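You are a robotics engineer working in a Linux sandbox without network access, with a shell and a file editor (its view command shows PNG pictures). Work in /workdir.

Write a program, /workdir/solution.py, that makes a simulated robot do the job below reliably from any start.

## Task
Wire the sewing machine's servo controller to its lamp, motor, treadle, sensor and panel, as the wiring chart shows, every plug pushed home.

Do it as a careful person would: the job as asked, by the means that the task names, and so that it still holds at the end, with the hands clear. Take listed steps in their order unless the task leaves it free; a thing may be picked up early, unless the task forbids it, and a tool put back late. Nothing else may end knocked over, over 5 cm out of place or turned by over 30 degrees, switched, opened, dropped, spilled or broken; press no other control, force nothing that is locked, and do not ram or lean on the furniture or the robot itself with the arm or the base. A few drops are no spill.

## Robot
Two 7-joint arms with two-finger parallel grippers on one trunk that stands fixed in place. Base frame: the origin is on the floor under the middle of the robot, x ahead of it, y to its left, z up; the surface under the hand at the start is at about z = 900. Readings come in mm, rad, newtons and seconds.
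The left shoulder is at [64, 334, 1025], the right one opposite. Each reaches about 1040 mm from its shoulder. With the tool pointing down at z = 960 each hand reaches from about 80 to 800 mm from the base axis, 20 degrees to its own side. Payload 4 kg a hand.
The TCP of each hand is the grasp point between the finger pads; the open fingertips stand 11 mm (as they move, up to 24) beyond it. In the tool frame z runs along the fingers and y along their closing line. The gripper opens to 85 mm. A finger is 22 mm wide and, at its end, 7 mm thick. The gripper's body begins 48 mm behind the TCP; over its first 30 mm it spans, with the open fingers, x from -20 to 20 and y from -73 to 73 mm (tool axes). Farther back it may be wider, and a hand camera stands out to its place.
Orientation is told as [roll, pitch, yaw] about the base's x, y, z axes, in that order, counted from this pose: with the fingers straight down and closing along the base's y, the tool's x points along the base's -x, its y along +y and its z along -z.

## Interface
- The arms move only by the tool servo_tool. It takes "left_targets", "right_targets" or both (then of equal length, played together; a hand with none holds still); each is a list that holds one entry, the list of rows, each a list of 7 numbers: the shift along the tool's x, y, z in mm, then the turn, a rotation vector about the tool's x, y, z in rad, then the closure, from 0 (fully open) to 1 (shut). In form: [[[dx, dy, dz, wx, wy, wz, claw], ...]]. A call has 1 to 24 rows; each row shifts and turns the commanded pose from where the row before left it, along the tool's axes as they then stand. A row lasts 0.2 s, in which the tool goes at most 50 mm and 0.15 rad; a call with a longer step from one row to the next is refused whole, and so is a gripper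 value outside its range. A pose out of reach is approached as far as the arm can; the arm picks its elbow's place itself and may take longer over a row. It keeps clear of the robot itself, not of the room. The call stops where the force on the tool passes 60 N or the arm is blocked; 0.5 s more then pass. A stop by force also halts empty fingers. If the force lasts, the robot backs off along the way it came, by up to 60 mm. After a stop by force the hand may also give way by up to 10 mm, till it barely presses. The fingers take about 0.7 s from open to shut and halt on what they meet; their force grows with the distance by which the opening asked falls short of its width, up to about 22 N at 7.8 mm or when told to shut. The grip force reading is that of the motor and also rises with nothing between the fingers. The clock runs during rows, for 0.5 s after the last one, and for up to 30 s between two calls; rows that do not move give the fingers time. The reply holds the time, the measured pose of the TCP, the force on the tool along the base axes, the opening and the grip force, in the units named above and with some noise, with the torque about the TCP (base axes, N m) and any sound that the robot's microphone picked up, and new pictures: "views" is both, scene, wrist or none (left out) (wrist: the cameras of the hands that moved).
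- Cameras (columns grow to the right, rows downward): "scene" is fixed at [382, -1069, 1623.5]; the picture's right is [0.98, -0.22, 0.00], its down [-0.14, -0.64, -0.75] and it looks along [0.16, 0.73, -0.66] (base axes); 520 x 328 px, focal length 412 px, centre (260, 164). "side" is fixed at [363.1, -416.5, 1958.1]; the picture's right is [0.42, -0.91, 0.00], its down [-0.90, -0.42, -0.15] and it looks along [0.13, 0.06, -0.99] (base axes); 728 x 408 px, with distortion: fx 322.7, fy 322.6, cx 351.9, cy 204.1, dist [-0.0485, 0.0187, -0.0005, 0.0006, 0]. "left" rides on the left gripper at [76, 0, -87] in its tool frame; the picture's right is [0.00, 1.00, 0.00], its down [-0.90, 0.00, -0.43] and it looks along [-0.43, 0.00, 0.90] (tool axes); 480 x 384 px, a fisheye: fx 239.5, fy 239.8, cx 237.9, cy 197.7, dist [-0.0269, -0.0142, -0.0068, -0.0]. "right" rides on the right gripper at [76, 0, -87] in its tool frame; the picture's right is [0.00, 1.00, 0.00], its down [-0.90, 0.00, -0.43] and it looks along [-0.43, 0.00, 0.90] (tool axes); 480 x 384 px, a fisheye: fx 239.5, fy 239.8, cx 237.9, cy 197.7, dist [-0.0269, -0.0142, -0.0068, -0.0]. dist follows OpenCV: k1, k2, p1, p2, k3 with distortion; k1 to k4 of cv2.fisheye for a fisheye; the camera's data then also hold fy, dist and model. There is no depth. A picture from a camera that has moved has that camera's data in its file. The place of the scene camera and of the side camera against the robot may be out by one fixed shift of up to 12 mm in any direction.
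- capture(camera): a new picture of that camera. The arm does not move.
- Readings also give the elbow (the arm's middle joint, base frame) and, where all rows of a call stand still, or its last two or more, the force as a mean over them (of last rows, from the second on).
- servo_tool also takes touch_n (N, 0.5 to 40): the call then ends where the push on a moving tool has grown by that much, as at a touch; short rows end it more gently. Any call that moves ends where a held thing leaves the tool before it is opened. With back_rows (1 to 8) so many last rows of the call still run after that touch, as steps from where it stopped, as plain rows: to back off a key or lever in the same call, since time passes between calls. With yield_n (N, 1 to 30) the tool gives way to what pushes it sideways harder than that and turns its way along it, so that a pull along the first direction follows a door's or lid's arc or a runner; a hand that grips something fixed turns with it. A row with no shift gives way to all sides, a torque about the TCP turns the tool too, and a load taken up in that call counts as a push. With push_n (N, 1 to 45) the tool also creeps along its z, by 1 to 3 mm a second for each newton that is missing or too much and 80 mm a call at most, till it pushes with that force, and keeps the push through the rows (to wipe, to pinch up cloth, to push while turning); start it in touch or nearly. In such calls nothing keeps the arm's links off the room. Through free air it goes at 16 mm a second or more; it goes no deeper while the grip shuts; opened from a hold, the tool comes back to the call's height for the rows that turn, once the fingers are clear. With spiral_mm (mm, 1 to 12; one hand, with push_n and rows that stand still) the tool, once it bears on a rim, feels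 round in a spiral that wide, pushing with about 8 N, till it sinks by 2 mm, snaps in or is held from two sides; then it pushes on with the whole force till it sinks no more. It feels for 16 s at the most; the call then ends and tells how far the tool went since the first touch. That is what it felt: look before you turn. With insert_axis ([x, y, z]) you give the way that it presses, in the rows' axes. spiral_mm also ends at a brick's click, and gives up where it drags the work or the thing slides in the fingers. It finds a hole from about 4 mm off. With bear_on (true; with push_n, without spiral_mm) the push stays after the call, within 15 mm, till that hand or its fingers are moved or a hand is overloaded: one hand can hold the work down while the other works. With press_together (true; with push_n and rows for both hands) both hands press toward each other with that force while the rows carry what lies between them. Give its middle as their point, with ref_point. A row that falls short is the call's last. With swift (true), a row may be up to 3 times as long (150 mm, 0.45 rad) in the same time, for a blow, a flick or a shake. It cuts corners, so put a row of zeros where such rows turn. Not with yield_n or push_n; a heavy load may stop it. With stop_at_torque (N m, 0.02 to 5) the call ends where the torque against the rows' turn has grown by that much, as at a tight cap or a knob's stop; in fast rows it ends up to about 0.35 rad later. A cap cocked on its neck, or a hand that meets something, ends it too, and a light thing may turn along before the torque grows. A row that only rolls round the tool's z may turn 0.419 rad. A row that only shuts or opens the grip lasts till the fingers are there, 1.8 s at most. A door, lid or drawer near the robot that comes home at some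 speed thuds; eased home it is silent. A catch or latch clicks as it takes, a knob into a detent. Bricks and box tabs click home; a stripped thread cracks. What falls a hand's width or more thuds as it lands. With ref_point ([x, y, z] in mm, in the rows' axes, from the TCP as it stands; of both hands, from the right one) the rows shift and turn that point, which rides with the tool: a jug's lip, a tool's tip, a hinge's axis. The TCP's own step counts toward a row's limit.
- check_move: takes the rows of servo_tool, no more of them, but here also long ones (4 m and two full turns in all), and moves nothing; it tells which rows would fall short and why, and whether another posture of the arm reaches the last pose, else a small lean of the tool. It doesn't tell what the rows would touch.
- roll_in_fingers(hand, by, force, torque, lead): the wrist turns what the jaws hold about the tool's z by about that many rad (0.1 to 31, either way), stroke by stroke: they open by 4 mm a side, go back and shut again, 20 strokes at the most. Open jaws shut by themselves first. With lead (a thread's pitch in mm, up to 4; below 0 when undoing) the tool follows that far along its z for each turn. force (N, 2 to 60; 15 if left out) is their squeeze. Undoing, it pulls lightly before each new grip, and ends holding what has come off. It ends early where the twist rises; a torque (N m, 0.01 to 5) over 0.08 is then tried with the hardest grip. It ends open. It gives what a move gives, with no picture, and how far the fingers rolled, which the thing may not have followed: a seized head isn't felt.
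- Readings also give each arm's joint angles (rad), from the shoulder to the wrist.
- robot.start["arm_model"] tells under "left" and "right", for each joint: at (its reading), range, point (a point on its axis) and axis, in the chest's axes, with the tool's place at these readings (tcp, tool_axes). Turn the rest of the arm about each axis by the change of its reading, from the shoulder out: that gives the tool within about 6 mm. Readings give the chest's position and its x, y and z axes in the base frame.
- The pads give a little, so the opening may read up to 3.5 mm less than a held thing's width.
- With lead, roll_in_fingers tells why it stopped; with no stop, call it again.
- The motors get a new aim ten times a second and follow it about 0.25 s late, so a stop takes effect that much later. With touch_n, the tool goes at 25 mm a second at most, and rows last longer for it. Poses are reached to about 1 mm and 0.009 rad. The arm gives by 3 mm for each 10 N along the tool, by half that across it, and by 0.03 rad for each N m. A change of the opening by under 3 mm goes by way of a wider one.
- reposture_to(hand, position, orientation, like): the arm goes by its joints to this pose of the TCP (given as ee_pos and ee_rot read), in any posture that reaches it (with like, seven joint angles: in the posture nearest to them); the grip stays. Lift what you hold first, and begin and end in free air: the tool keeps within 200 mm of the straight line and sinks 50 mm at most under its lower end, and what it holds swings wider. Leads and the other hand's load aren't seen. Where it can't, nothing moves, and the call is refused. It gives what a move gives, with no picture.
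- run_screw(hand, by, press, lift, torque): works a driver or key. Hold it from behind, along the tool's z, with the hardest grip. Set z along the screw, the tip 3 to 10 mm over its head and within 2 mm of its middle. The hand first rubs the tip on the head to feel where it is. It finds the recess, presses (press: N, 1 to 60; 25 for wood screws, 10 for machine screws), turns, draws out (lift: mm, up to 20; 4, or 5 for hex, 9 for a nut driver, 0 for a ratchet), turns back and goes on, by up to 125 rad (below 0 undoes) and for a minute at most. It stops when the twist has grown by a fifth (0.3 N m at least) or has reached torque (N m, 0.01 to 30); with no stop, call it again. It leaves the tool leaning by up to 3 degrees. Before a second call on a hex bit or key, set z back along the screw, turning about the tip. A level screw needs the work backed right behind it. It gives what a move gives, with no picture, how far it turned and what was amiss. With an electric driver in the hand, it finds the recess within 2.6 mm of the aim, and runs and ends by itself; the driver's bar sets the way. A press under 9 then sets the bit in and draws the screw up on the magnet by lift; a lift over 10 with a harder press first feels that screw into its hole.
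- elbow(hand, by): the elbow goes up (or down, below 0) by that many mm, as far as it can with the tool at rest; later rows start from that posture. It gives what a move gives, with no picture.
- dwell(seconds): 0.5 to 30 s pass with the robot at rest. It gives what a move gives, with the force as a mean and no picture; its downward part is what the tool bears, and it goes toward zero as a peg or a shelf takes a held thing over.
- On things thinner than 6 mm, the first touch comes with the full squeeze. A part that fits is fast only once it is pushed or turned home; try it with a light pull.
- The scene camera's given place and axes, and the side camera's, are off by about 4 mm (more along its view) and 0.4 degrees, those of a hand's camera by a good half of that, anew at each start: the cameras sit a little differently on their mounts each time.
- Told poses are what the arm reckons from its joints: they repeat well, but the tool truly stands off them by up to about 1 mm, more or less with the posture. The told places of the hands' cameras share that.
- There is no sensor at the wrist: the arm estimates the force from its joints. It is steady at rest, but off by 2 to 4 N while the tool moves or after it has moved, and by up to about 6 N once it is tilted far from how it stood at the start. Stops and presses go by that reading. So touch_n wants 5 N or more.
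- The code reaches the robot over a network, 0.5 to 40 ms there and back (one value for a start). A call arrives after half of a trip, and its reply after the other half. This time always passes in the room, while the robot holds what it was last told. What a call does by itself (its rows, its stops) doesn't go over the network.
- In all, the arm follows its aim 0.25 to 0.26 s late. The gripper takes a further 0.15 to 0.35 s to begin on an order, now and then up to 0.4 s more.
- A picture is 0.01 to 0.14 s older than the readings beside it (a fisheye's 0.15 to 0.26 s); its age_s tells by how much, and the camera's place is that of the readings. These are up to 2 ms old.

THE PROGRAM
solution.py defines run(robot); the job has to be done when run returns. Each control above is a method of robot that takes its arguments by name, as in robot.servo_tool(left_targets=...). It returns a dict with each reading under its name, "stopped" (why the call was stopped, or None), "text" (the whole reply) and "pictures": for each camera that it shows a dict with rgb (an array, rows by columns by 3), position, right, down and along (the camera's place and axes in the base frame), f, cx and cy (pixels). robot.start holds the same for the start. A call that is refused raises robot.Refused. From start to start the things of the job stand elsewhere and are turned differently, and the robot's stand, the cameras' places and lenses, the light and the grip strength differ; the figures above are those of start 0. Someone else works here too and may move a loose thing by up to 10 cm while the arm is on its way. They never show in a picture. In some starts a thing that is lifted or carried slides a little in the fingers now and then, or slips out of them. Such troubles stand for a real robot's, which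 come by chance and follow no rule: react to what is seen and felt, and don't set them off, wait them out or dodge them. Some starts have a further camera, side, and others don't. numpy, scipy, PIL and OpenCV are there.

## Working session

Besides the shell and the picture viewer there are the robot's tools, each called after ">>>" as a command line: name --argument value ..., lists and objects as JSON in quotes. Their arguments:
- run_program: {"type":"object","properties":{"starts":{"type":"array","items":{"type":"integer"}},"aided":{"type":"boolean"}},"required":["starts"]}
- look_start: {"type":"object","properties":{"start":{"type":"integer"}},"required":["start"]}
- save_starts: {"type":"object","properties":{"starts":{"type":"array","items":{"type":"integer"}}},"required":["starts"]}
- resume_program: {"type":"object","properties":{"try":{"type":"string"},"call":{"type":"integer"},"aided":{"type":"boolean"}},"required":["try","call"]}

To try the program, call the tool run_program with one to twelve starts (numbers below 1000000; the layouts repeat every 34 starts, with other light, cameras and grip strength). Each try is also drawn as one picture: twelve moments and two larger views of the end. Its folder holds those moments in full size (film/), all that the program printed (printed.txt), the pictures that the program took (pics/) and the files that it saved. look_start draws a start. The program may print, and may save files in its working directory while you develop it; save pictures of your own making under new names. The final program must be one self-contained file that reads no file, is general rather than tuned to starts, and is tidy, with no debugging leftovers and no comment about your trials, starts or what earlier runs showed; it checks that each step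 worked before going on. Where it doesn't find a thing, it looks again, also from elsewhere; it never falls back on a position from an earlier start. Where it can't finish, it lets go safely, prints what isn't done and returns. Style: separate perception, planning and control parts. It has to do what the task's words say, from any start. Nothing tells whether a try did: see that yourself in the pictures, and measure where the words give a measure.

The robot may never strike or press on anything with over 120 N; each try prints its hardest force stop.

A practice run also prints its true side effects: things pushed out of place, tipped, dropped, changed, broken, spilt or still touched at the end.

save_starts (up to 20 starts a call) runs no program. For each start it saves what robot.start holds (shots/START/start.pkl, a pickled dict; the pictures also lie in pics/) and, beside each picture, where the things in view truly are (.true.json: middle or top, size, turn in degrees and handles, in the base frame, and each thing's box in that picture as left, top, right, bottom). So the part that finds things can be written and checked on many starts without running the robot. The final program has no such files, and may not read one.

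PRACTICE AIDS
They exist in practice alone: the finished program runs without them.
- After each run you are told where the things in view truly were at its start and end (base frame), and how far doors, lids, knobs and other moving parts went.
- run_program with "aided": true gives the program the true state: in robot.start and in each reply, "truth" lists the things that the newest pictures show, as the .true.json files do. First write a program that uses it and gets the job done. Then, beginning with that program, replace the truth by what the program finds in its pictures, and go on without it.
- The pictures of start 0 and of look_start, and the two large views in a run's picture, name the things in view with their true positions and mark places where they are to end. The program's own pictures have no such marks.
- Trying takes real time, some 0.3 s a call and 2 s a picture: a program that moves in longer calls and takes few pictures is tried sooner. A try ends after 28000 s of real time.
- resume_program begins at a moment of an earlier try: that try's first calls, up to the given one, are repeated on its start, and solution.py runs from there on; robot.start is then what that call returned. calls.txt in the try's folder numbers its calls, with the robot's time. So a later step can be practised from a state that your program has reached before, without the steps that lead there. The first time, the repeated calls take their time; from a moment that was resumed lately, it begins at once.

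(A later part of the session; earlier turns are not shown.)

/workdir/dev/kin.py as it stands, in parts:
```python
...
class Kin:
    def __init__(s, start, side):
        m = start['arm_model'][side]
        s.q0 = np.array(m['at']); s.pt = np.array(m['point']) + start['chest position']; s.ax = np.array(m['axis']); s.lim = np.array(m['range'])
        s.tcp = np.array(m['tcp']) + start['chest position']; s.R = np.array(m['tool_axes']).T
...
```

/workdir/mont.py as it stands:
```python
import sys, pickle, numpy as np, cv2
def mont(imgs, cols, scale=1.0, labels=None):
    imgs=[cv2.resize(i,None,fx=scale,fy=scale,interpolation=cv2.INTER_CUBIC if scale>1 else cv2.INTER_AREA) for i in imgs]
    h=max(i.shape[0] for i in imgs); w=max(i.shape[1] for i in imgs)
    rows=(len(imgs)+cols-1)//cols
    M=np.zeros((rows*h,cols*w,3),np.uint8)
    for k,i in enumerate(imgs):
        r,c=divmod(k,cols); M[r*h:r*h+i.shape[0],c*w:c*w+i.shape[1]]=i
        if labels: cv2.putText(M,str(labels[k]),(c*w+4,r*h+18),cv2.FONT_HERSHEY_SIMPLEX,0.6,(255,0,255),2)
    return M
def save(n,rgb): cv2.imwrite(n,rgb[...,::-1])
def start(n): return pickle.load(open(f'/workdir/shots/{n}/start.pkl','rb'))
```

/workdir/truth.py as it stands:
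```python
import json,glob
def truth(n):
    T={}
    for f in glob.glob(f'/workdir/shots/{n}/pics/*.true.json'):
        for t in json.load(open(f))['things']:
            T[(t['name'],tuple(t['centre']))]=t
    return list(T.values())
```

```bash
mkdir -p /workdir/src; cd /workdir; cat > src/a_head.py <<'E'
"""Wires the servo controller to its lamp, motor, treadle, sensor and panel.

The right hand does the work, guided by its own camera. Lengths are in mm,
angles in rad and forces in N; positions are in the robot's base frame.
"""
import itertools
import math
from dataclasses import dataclass
import pickle, time  #DBG

import cv2
import numpy as np
from scipy import ndimage
from scipy.optimize import least_squares
from scipy.spatial.transform import Rotation

UP = np.array([0.0, 0.0, 1.0])
TABLE_Z = 900.0


@dataclass(frozen=True)
class Connector:
    """The metal tip of a plug, which is also the shape of its socket."""
    width: float
    height: float
    length: float
    is_round: bool = False


@dataclass(frozen=True)
class Socket:
    name: str
    left: float             # along the row of fronts, from port 3
    connector: Connector
    on_black: bool = False


BARREL = Connector(5.5, 5.5, 10.0, True)
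JACK = Connector(3.5, 3.5, 14.0, True)
WIDE = Connector(14.0, 4.5, 9.0)
FLAT = Connector(12.0, 4.5, 9.0)
SQUARE = Connector(11.7, 8.0, 13.0)

# The chart's lines join these, from the top down.
PORTS = [Socket("port 1", 90, BARREL), Socket("port 2", 45, WIDE), Socket("port 3", 0, SQUARE),
         Socket("port 4", -45, JACK), Socket("port 5", -90, FLAT)]
DEVICES = [Socket("lamp", 300, BARREL), Socket("motor", 190, WIDE, True),
           Socket("treadle", -175, SQUARE), Socket("sensor", -255, JACK, True),
           Socket("panel", -340, FLAT)]
SOCKETS = PORTS + DEVICES
SOCKET_HEIGHT = 47.3

# Hue and the hue's tolerance, in degrees.
COLOURS = {"red": (2.5, 10.5), "orange": (23.7, 10.5), "yellow": (46.7, 11.5),
           "green": (134.0, 30.0), "blue": (-137.0, 25.0)}

# A plug's own axes: toward its tip, to its left, up. The origin is the middle of its body.
BODY = np.array([15.0, 9.5, 8.0])
BODY_ROUNDING = 1.5
SLEEVE_ENDS = np.array([-15.0, -29.0])
SLEEVE_RADII = np.array([4.8, 2.9])


def unit(v):
    return v / (np.linalg.norm(v, axis=-1, keepdims=True) + 1e-12)


def turn(vector):
    return Rotation.from_rotvec(vector).as_matrix()


def turn_between(a, b):
    """The rotation vector, in base axes, that takes the axes a to the axes b."""
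    return Rotation.from_matrix(b @ a.T).as_rotvec()


def heading_axes(heading):
    return turn(UP * heading)


def plane_grid(origin, across, down, columns, rows):
    return (np.asarray(origin, float) + np.asarray(columns)[None, :, None] * np.asarray(across)
            + np.asarray(rows)[:, None, None] * np.asarray(down))


E
cat > src/b_perception.py <<'E'
# ======================================================================================
# Perception
# ======================================================================================

class Camera:
    """The hand's fisheye at one place. mount is its shift and turn against the told place."""

    def __init__(self, picture, mount):
        u, _, vt = np.linalg.svd(np.array([picture["right"], picture["down"], picture["along"]]))
        told = u @ vt
        self.origin = np.asarray(picture["position"], float) + mount[:3] @ told
        self.axes = turn(mount[3:]).T @ told
        self.focal = np.array([picture["f"], picture.get("fy", picture["f"])])
        self.centre = np.array([picture["cx"], picture["cy"]])
        self.dist = np.asarray(picture["dist"], float)

    def project(self, points):
        q = (points - self.origin) @ self.axes.T
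        radius = np.hypot(q[..., 0], q[..., 1]) + 1e-9
        angle = np.arctan2(radius, q[..., 2])
        bent = angle * np.polyval([*self.dist[3::-1], 1.0], angle ** 2)
        bent = np.where(angle < 1.3, bent, 10.0)
        return q[..., :2] * (bent / radius)[..., None] * self.focal + self.centre


def pixels_at(image, uv, outside=0.0, how=cv2.INTER_LINEAR):
    """Samples an image at an array of pixel positions of any shape."""
    flat = np.asarray(uv, np.float32).reshape(-1, 2)
    padded = np.resize(flat, (len(flat) // 512 + 1, 512, 2))
    values = cv2.remap(image, padded, None, how, borderValue=outside)
    return values.ravel()[:len(flat)].reshape(uv.shape[:-1])


class View(Camera):
    """A picture, split into grey and the strength of each lead colour."""

    def __init__(self, picture, mount):
        super().__init__(picture, mount)
        self.picture = picture
        rgb = np.asarray(picture["rgb"], np.float32)
        high, low = rgb.max(-1), rgb.min(-1)
        neutral = rgb[(high > 55) & (high < 215) & (high - low < 0.3 * high)]
        if len(neutral) > 100:
            rgb = rgb / np.median(neutral / neutral.mean(-1, keepdims=True), axis=0)
        self.grey = rgb.mean(-1)
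        a = rgb[..., 0] - 0.5 * (rgb[..., 1] + rgb[..., 2])
        b = 0.866 * (rgb[..., 1] - rgb[..., 2])
        chroma, hue = np.hypot(a, b), np.degrees(np.arctan2(b, a))
        vivid = np.clip((chroma / (rgb.max(-1) + 15.0) - 0.17) / 0.16, 0, 1)
        self.strength, self.mask = {}, {}
        for colour, (middle, tolerance) in COLOURS.items():
            off = np.abs((hue - middle + 180.0) % 360.0 - 180.0)
            near = np.clip((1.25 - off / tolerance) * 2.0, 0, 1)
            along = chroma * np.cos(np.radians(off))
            self.strength[colour] = (along * np.maximum(near, 1 - vivid)).astype(np.float32)
            self.mask[colour] = (vivid * near).astype(np.float32)
        self.coloured = vivid.astype(np.float32)

    def sample(self, image, points, outside=0.0, how=cv2.INTER_LINEAR):
        return pixels_at(image, self.project(points), outside, how)


# ---------------------------------------------------------------- sockets and calibration

@dataclass
class Row:
    """The plane of the fronts. Its origin is port 3; its axes point inward, left and up."""
    origin: np.ndarray
    yaw: float = 0.0

    @property
    def axes(self):
        return heading_axes(self.yaw)

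    @property
    def table_z(self):
        return self.origin[2] - SOCKET_HEIGHT

    def point(self, before, left, above=0.0):
        return self.origin + self.axes @ np.array([-before, left, above], float)

    def mouth(self, socket):
        return self.point(0.0, socket.left)

    def place_of(self, points):
        """(before, left, above) of points; the inverse of point()."""
        return (points - self.origin) @ self.axes * np.array([-1.0, 1.0, 1.0])


def hole_distance(connector, u, v):
    if connector.is_round:
        return np.hypot(u, v) - connector.width / 2
    return np.maximum(np.abs(u) - connector.width / 2, np.abs(v) - connector.height / 2)


def best_match(image, template):
    """The best normalised correlation and its (column, row), finer than a pixel."""
    grain = np.random.default_rng(0).normal(0, 0.003 * image.mean() + 1e-4, image.shape)
    score = cv2.matchTemplate((image + grain).astype(np.float32), template.astype(np.float32),
                              cv2.TM_CCOEFF_NORMED)
    i, j = np.unravel_index(score.argmax(), score.shape)
    if not (0 < i < score.shape[0] - 1 and 0 < j < score.shape[1] - 1):
        return 0.0, np.array([j, i], float)
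    peak = [0.5 * (a - c) / min(a - 2 * b + c, -1e-9)
            for a, b, c in (score[i, j - 1:j + 2], score[i - 1:i + 2, j])]
    return float(score[i, j]), np.array([j, i]) + peak


def find_row(view):
    """Sweeps an upright plane through the picture for the five numbered ports."""
    step = 1.5
    u = np.arange(-108, 108.1, step)[None, :]
    v = np.arange(28, -14.1, -step)[:, None]
    template = np.ones((v.size, u.size))
    for port in PORTS:
        template -= np.clip(0.8 - hole_distance(port.connector, u + port.left, v) / step, 0, 1)
        digit = np.maximum(np.abs(u + port.left) - 3, np.abs(v - 19) - 5)
        template -= 0.5 * np.clip(0.5 - digit / step, 0, 1)
    template = cv2.GaussianBlur(template, (0, 0), 1.0)
    ys = view.origin[1] + np.arange(400, -400, -step)
    zs = TABLE_Z + SOCKET_HEIGHT + np.arange(43, -30, -step)
    best, origin = 0.0, None
    for x in view.origin[0] + np.arange(100, 520, 4.0):
        image = view.sample(view.grey, plane_grid([x, 0, 0], [0, 1, 0], UP, ys, zs))
        image = cv2.GaussianBlur(image, (0, 0), 0.7)
        image = (image + 8) / (cv2.GaussianBlur(image, (0, 0), 6) + 8)
        score, (j, i) = best_match(image, template)
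        if score > best:
            best, origin = score, np.array([x, ys[0] - j * step - 108, zs[0] - i * step - 28])
    return Row(origin) if best > 0.75 else None


def find_socket(view, row, socket, reach, half_size=(12.0, 8.5)):
    """Where the socket's mouth shows in the row's plane, or None."""
    step = 0.25
    mouth = row.mouth(socket)
    blur = 0.75 * np.linalg.norm(mouth - view.origin) / view.focal[0]
    u, v = (np.arange(-h, h + 0.01, step) for h in half_size)
    distance = hole_distance(socket.connector, u[None, :], v[:, None])
    hole = np.clip(0.5 - (distance - 0.4) / step, 0, 1)
    rim = np.clip(0.5 - (distance - 1.2) / step, 0, 1) - hole
    template = rim - 0.15 * hole if socket.on_black else -hole - 0.25 * rim
    template = cv2.GaussianBlur(template, (0, 0), blur / step)
    columns, rows = (np.arange(-h - reach, h + reach + 0.01, step) for h in half_size)
    points = plane_grid(mouth, -row.axes[:, 1], -UP, columns, rows)
    score, at = best_match(view.sample(view.grey, points, how=cv2.INTER_CUBIC), template)
    find_socket.score = score  #DBG
    if score < (0.6 if socket.on_black else 0.88):
        return None
    shift = at * step - reach
    return mouth - shift[0] * row.axes[:, 1] - shift[1] * UP


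def calibrate(pictures, row):
    """Fits the row's place and the camera's mount to the sockets in the pictures.

    Returns both, and the sockets that were seen.
    """
    def misses(x):
        trial = Row(x[6:9], x[9])
        out = [x[:6] / [1.5, 1.5, 4.0, 0.004, 0.004, 0.004],
               [(trial.table_z - TABLE_Z) / 0.7, trial.yaw / 0.05]]
        for picture, sockets, pixels in sightings:
            mouths = np.array([trial.mouth(s) for s in sockets])
            out.append((Camera(picture, x[:6]).project(mouths) - pixels).ravel() / 0.4)
        return np.concatenate(out)

    mount = np.zeros(6)
    for reach in (9.0, 4.0, 3.0):
        sightings = []
        for picture in pictures:
            view = View(picture, mount)
            found = {}
            for socket in SOCKETS:
                sight = row.mouth(socket) - view.origin
                if np.linalg.norm(sight) < 330 and unit(sight) @ row.axes[:, 0] > 0.55:
                    mouth = find_socket(view, row, socket, reach)
                    if mouth is not None:
                        found[socket] = view.project(mouth)
            if found:
                sightings.append((picture, list(found), np.array(list(found.values()))))
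        fit = least_squares(misses, np.r_[mount, row.origin, row.yaw], loss="soft_l1",
                            x_scale=[1, 1, 1, 0.005, 0.005, 0.005, 1, 1, 1, 0.005])
        mount, row = fit.x[:6], Row(fit.x[6:9], fit.x[9])
    print("calib", mount[:3], np.degrees(mount[3:]), row, "rms", 0.4 * np.sqrt(np.mean(fit.fun[8:] ** 2)), [len(s[1]) for s in sightings])  #DBG
    return row, mount, {socket for _, sockets, _ in sightings for socket in sockets}


def read_chart(view, row):
    """The colours of the chart's five lines from the top down, or None."""
    points = plane_grid(row.point(-230, 0), -row.axes[:, 1], UP,
                        np.arange(-220, 280, 2.0), np.arange(380, 10, -2.0))
    lines = {}
    for colour in COLOURS:
        mask = (view.sample(view.mask[colour], points) > 0.4).astype(np.uint8)
        mask = cv2.dilate(mask, np.ones((1, 9), np.uint8))
        _, _, boxes, middles = cv2.connectedComponentsWithStats(mask)
        bars = [(box[2], *middle) for box, middle in zip(boxes[1:], middles[1:])
                if box[2] > 40 and box[2] > 3 * box[3]]
        if not bars:
            return None
        lines[colour] = max(bars)[1:]
    order = sorted(lines, key=lambda colour: lines[colour][1])
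    sideways, gaps = np.diff([lines[colour] for colour in order], axis=0).T
    return order if gaps.min() > 0.6 * gaps.max() and np.abs(sideways).max() < 25 else None


# ---------------------------------------------------------------- plugs

@dataclass
class Plug:
    colour: str
    centre: np.ndarray
    axes: np.ndarray
    support: float = 0.0    # the share of its outline that the picture confirms

    @property
    def heading(self):
        return math.atan2(self.axes[1, 0], self.axes[0, 0])

    @property
    def on_edge(self):
        return abs(self.axes[2, 1]) > abs(self.axes[2, 2])

    @property
    def half_width(self):
        return BODY[2] if self.on_edge else BODY[1]

    def point(self, along):
        return self.centre + along * self.axes[:, 0]

    def moved(self, change):
        """Shifted by change[:3] and turned by change[3:], both along its own axes."""
        return Plug(self.colour, self.centre + self.axes @ change[:3], self.axes @ turn(change[3:]))


def lying_plug(colour, xy, heading, table_z, on_edge=False):
    axes = heading_axes(heading) @ turn([math.pi / 2 * on_edge, 0, 0])
    return Plug(colour, np.array([xy[0], xy[1], table_z + BODY[1 if on_edge else 2]]), axes)


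CORNERS = np.array(list(itertools.product((-1, 1), repeat=3))) * (BODY - BODY_ROUNDING)


def outline(view, plug):
    """Points of the plug's outline in its own axes, their outward normals, and which are sleeve."""
    eye = (view.origin - plug.centre) @ plug.axes
    forward = unit(-eye)
    side = unit(np.cross(forward, np.eye(3)[np.abs(forward).argmin()]))

    def flat(points):
        rays = points - eye
        seen = np.stack([rays @ side, rays @ np.cross(forward, side)], -1)
        return (seen / (rays @ forward)[:, None] * np.linalg.norm(eye)).astype(np.float32)

    hull = CORNERS[cv2.convexHull(flat(CORNERS), returnPoints=False)[:, 0]]
    points, normals = [], []
    for a, b in zip(hull, np.roll(hull, -1, axis=0)):
        normal = unit(np.cross(a - eye, b - eye))
        normal *= np.sign(normal @ a)
        count = max(1, round(np.linalg.norm(np.diff(flat(np.array([a, b])), axis=0)) / 1.2))
        shares = (np.arange(count)[:, None] + 0.5) / count
        points.append(a + shares * (b - a) + BODY_ROUNDING * normal)
        normals.append(np.tile(normal, (count, 1)))
    points, normals = np.concatenate(points), np.concatenate(normals)

    tail = np.linspace(SLEEVE_ENDS[0], SLEEVE_ENDS[1] - 10, 25)[:, None] * [1.0, 0, 0]
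    radii = np.interp(-tail[:, 0], -SLEEVE_ENDS, SLEEVE_RADII)
    gaps = np.linalg.norm(flat(points)[:, None] - flat(tail)[None], axis=-1) - radii
    free = gaps.min(axis=1) > 1.5
    points, normals = points[free], normals[free]

    normal = unit(np.cross(eye, [1.0, 0, 0]))
    sleeve_normals = np.repeat([normal, -normal], 13, axis=0)
    sleeve = np.tile(tail[:13], (2, 1)) + np.tile(radii[:13], 2)[:, None] * sleeve_normals
    shown = np.array([cv2.pointPolygonTest(flat(hull), (float(u), float(v)), True)
                      for u, v in flat(sleeve)]) < -BODY_ROUNDING - 1.5
    return (np.concatenate([points, sleeve[shown]]), np.concatenate([normals, sleeve_normals[shown]]),
            np.arange(len(points) + shown.sum()) >= len(points))


def outline_contrast(view, plug):
    """How much more of the plug's colour lies just inside its outline than just outside."""
    points, normals, is_sleeve = outline(view, plug)
    inside, outside = (view.sample(view.mask[plug.colour],
                                   plug.centre + (points + d * normals) @ plug.axes.T)
                       for d in (-2.0, 3.0))
    return np.average(inside - outside, weights=1.0 + 1.5 * is_sleeve)


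def edge_offsets(view, colour, pixels, normals, reach):
    """How far out along each normal the colour ends, in pixels; nan where it doesn't."""
    steps = np.arange(-reach - 2.0, reach + 2.01, 0.5)
    lines = pixels[:, None] + steps[None, :, None] * normals[:, None]
    profile = pixels_at(view.strength[colour], lines)
    fall = ndimage.gaussian_filter1d(-profile, 1.2, axis=1, order=1, mode="nearest")
    k = (fall * (1 - 0.4 * np.abs(steps) / reach))[:, 4:-4].argmax(axis=1) + 4
    i = np.arange(len(pixels))
    a, b, c = fall[i, k - 1], fall[i, k], fall[i, k + 1]
    offsets = steps[k] + np.clip(0.25 * (a - c) / np.minimum(a - 2 * b + c, -1e-6), -0.5, 0.5)
    inside = pixels_at(view.mask[colour], lines[i, k - 4])
    is_edge = (inside > 0.6) & (profile[i, k + 4] < 0.55 * profile[i, k - 4])
    return np.where(is_edge, offsets, np.nan)


def fit_plug(views, guess, spread, reaches=(5.0, 3.0, 2.0, 2.0)):
    """Moves the plug's model onto its outline in the views.

    spread is how far the guess may be off, along and about the plug's own axes.
    """
    spread = np.asarray(spread, float)
    change = np.zeros(6)
    plug = guess
    for reach in reaches:
        rows, offsets = [], []
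        for view in views:
            points, normals, _ = outline(view, plug)

            def seen(pose, local):
                return view.project(pose.centre + local @ pose.axes.T)

            pixels = seen(plug, points)
            outward = unit(seen(plug, points + 0.5 * normals) - pixels)
            offsets.append(edge_offsets(view, plug.colour, pixels, outward, reach))
            rows.append(np.stack([((seen(guess.moved(change + d), points) - pixels) * outward).sum(-1)
                                  for d in np.eye(6) * 1e-3], -1) * 1e3)
        rows, offsets = np.concatenate(rows), np.concatenate(offsets)
        found = np.isfinite(offsets)
        if found.sum() < 8:
            return Plug(guess.colour, guess.centre, guess.axes)
        rows, left, step = rows[found], offsets[found], np.zeros(6)
        for _ in range(4):
            weights = 1 / (1 + ((left - rows @ step) / (0.25 * reach)) ** 2) ** 2 / 0.7 ** 2
            step = np.linalg.solve(rows.T * weights @ rows + np.diag(spread ** -2.0),
                                   rows.T * weights @ left - change / spread ** 2)
        change += step
        plug = guess.moved(change)
    plug.support = float(np.sum(np.abs(left - rows @ step) < 0.8) / len(offsets))
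    plug.res = left - rows @ step  #DBG
    return plug


def fit_lying_plug(views, guess, shift=5.0):
    spread = ([shift, 0.3, shift, 0.01, 0.3, 0.01] if guess.on_edge
              else [shift, shift, 0.3, 0.01, 0.01, 0.3])
    return fit_plug(views, guess, spread)


def disc_mean(image, radius):
    disc = cv2.getStructuringElement(cv2.MORPH_ELLIPSE, (2 * radius + 1,) * 2).astype(np.float32)
    return cv2.filter2D(image, -1, disc / disc.sum(), borderType=cv2.BORDER_CONSTANT)


def find_lying_plugs(view, row, colours):
    """The plugs of these colours that lie on the table in this view."""
    step = 2.0
    points = plane_grid(row.point(0, 0, BODY[2] - SOCKET_HEIGHT), row.axes[:, 1], -row.axes[:, 0],
                        np.arange(-600, 450, step), np.arange(-10, 400, step))
    pixels = view.project(points)
    in_range = np.linalg.norm(points - view.origin, axis=-1) < 480
    in_range &= row.place_of(points)[..., 0] > 8
    plugs = []
    for colour in colours:
        mask = pixels_at(view.mask[colour], pixels)
        fill = cv2.GaussianBlur(disc_mean(mask, 5), (0, 0), 1.5)
        peaks = ((fill == ndimage.maximum_filter(fill, 11)) & (fill > 0.45) & in_range
                 & (disc_mean(mask, 18) < 0.55))
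        for centre in points[peaks]:
            trials = [lying_plug(colour, centre, heading, row.table_z)
                      for heading in np.radians(np.arange(0, 360, 20))]
            trials.sort(key=lambda plug: -outline_contrast(view, plug))
            fits = [fit_lying_plug([view], trial) for trial in trials[:4]]
            plug = max(fits, key=lambda fit: fit.support + outline_contrast(view, fit))
            if plug.support > 0.45:
                plugs.append(plug)
    return plugs


E
cat > dev/lib.py <<'E'
import sys
sys.path.insert(0,'/workdir')
from mont import *
from truth import *
import glob
exec(''.join(open(f).read() for f in sorted(glob.glob('/workdir/src/[a-c]*.py'))))
np.set_printoptions(precision=2,suppress=True,linewidth=200)
def draw_plug(V,plugs,scale=6,half=45):
    c=V.project(plugs[0].centre).round().astype(int)
    M=np.array([[-scale,0,scale*(c[0]+half)],[0,-scale,scale*(c[1]+half)]],float)
    im=cv2.warpAffine(V.picture['rgb'],M,(2*half*scale,)*2,flags=cv2.INTER_CUBIC)
    for p,col in zip(plugs,[(255,255,255),(255,0,255),(0,255,255)]):
        P,_,_=outline(V,p)
        for u in V.project(p.centre+P@p.axes.T): cv2.circle(im,tuple((M@np.r_[u,1]).round().astype(int).tolist()),1,col,-1)
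    return im
E
cat > dev/t_plug.py <<'E'
from lib import *
for run,n in (('009_start0',0),('009_start20',20),('008_start4',4),('008_start21',21)):
    S=pickle.load(open(f'runs/{run}/survey.pkl','rb'))
    t=time.time(); row=find_row(View(S[0][1],np.zeros(6)))
    row,mount,seen=calibrate([s[1] for s in S],row); print(len(seen),time.time()-t)
    T=[t for t in truth(n) if 'plug' in t['name']]
    for s in S:
        V=View(s[1],mount)
        if s[0]=='chart': print(read_chart(V,row))
        if s[0] not in ('first','a','b','i'): continue
        t0=time.time(); P=find_lying_plugs(V,row,COLOURS); o=[]
        for p in P:
            t=min(T,key=lambda t:np.linalg.norm(t['centre']-p.centre)); h=np.radians(t['yaw']+90)
            c=np.array(t['centre'])+(58-t['size'][2])/2*np.array([np.cos(h),np.sin(h),0])
            o.append('%s(%.1f,%.1f,%.0f|%.2f)'%(p.colour[0],*(p.centre-c)[:2],np.degrees(p.heading-h),p.support))
        print(s[0],'%.1fs'%(time.time()-t0),' '.join(o))
E
python3 dev/t_plug.py
```

```text
calib [ 1.18  0.84 -4.54] [ 0.08  0.11 -0.09] Row(origin=array([ 644.44, -367.28,  947.38]), yaw=np.float64(-0.00023961981952777827)) rms 0.23567734212083186 [3, 5, 4, 6, 7, 6, 8, 5, 6, 4, 1]
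10 3.4147226810455322
first 1.1s r(-1.0,1.6,1|0.88) r(-0.9,0.1,-1|1.00) o(-1.7,-0.3,-2|0.99) o(-1.6,0.1,-2|0.99) y(-1.2,-0.3,0|1.00) y(-1.2,0.9,2|0.93) g(-1.8,0.5,-2|0.99) g(-1.6,0.6,-1|0.98) b(-1.6,-0.3,-2|0.94) b(-0.9,-0.2,-1|0.96)
a 0.9s r(-0.9,1.6,1|0.90) r(-0.8,0.4,-0|1.00) o(-1.5,-0.8,-2|0.95) o(-1.4,-0.2,-2|0.97) y(-1.3,-0.5,1|0.72) y(-1.0,0.5,1|0.99) g(-1.5,-0.1,-2|0.93) g(-1.3,0.4,-1|1.00) b(-1.3,-0.4,-2|0.91) b(-0.8,0.3,0|1.00)
b 0.8s r(-0.9,1.1,0|0.92) r(-0.6,-0.1,-1|0.93) y(-1.0,-0.4,-0|0.99) y(-0.6,-0.2,-1|0.90) g(-1.3,0.7,-2|0.93) g(-0.6,1.2,-2|0.98) b(-0.9,0.2,-2|0.92) b(-0.3,-0.0,-1|0.81)
i 0.6s o(-1.3,-0.5,-1|0.99) o(-1.3,0.4,-1|0.99) y(-0.9,1.0,1|1.00) g(-1.1,1.2,-0|0.84) g(-1.0,1.3,1|0.86) b(-1.6,0.9,-0|0.97) b(-1.0,1.2,0|0.99)
calib [ 1.28 -1.47 -3.61] [0.05 0.18 0.13] Row(origin=array([ 544.53, -268.13,  947.9 ]), yaw=np.float64(0.000314612329896648)) rms 0.3432351143710743 [4, 5, 4, 6, 4, 4, 8, 5, 6, 4, 2]
10 3.4593729972839355
first 0.8s r(-1.7,-1.8,2|0.89) o(-0.4,-0.6,-3|0.79) o(-0.6,0.3,-1|0.99) y(-1.1,-1.4,0|0.99) y(-1.1,-0.9,1|0.89) g(-0.6,-0.7,-1|1.00) g(-0.9,-1.6,-2|0.80) b(-1.1,-1.3,-0|1.00) b(-1.0,-1.1,1|1.00)
a 0.8s r(-1.3,-1.5,5|0.90) r(-0.8,-1.1,1|0.96) o(-0.2,-0.0,-2|0.96) o(-0.5,0.5,-1|1.00) y(-0.5,-0.7,1|0.92) y(-0.6,-0.9,1|0.96) g(-0.9,0.3,2|0.68) g(-1.0,-0.5,-1|0.92) b(-0.8,-1.6,-1|0.84) b(-0.8,-1.3,-1|1.00)
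b 1.0s r(-0.7,-1.2,-2|1.00) r(-0.9,-1.0,1|1.00) y(-0.8,-0.9,-1|1.00) y(-1.2,-1.1,-2|0.91) g(-1.5,2.1,2|0.67) g(-1.5,0.8,-1|0.94) b(-1.2,-0.3,-1|0.97) b(-0.8,-0.7,-1|0.91)
i 0.6s o(-0.0,0.1,1|0.82) o(-0.5,-0.2,-0|1.00) y(-1.0,-0.6,1|1.00) g(-1.3,-1.2,-1|0.95) g(-1.4,-1.4,-2|0.82) b(-2.0,0.2,3|0.71) b(-1.4,-1.4,-1|1.00)
calib [ 0.21 -0.07  2.9 ] [-0.12  0.03  0.27] Row(origin=array([ 543.9 , -318.45,  947.49]), yaw=np.float64(-0.00039614871312956373)) rms 0.2630074259268386 [5, 2, 1, 3, 5, 4, 5, 5, 4, 8, 3, 5, 3, 2]
10 3.221667528152466
first 0.8s r(-2.7,-1.2,0|1.00) r(-2.5,-2.3,-1|0.92) o(-2.5,-0.4,-1|1.00) o(-2.7,-0.0,-2|0.99) y(-2.5,-1.0,1|1.00) y(-2.6,-0.8,3|0.73) g(-2.8,-1.3,-1|0.76) g(-3.1,-0.8,1|0.95) b(-2.8,-1.5,-1|0.75) b(-2.0,-0.5,-0|1.00)
['yellow', 'red', 'green', 'orange', 'blue']
a 1.0s r(-2.5,-0.4,1|0.99) r(-1.9,-0.8,2|0.83) o(-2.7,-0.2,-1|1.00) o(-2.8,-0.0,-2|0.98) y(-2.6,-0.6,2|0.96) y(-2.5,-1.1,2|0.82) g(-2.8,-0.8,-0|0.90) g(-3.1,-1.1,-1|0.90) b(-2.1,-0.1,1|1.00) b(-2.8,2.1,6|0.60)
b 0.9s r(-1.7,0.4,1|0.98) r(-1.2,-0.6,1|1.00) y(-1.2,-0.8,-0|1.00) y(-1.0,-1.6,-0|0.98) g(-1.8,-1.0,-2|1.00) g(-1.9,-1.3,-1|0.94) b(-2.0,-0.8,-1|0.99) b(-1.5,-0.2,-0|0.99)
i 0.8s o(-2.2,-1.2,-1|0.94) o(-2.6,-0.6,-1|0.90) y(-1.7,-0.9,1|1.00) y(-1.6,-1.4,1|1.00) g(-2.9,-1.1,1|1.00) g(-2.5,-1.9,-1|0.71) b(-2.2,-0.6,2|0.90) b(-1.4,-0.2,1|0.92)
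calib [-1.01 -0.69 -2.9 ] [-0.13  0.07  0.1 ] Row(origin=array([ 645.28, -267.19,  948.45]), yaw=np.float64(-0.001477662178981976)) rms 0.23250052985969336 [3, 5, 4, 5, 2, 5, 2]
9 2.992210865020752
first 0.8s o(-1.2,-0.5,-2|0.99) o(-0.7,0.4,-2|1.00) y(0.7,-1.1,-1|1.00) y(0.9,-0.7,1|1.00) g(0.2,0.3,2|0.94) g(-0.1,0.5,-1|1.00) b(-0.1,0.8,-0|0.97)
['yellow', 'red', 'green', 'orange', 'blue']
a 1.0s r(0.0,0.4,0|0.99) r(-0.3,1.0,2|0.99) o(-1.6,0.7,-1|1.00) o(-0.9,1.4,-1|1.00) y(0.3,-0.6,-1|1.00) y(0.2,-0.1,1|0.95) g(-0.2,0.4,-1|1.00) g(-0.4,0.7,-2|0.83) b(-0.7,1.1,-0|0.94)
b 1.0s r(-0.2,0.2,1|0.97) r(-0.4,0.6,2|0.87) y(0.0,-0.8,-1|0.95) y(0.4,-0.8,-1|0.96) g(-0.8,0.8,-2|0.85) g(-0.7,2.4,-1|0.96) b(-0.8,0.0,-3|0.78) b(-0.7,0.5,-1|0.74)
i 0.8s o(-0.9,-0.0,-1|0.96) o(-0.3,0.9,-1|0.96) y(-0.3,-0.3,1|1.00) y(-0.0,-0.4,1|1.00) g(-0.5,0.5,0|0.98) g(-1.1,1.0,-1|0.76) b(-1.9,1.2,-2|0.95) b(-1.1,1.0,1|0.67)
```

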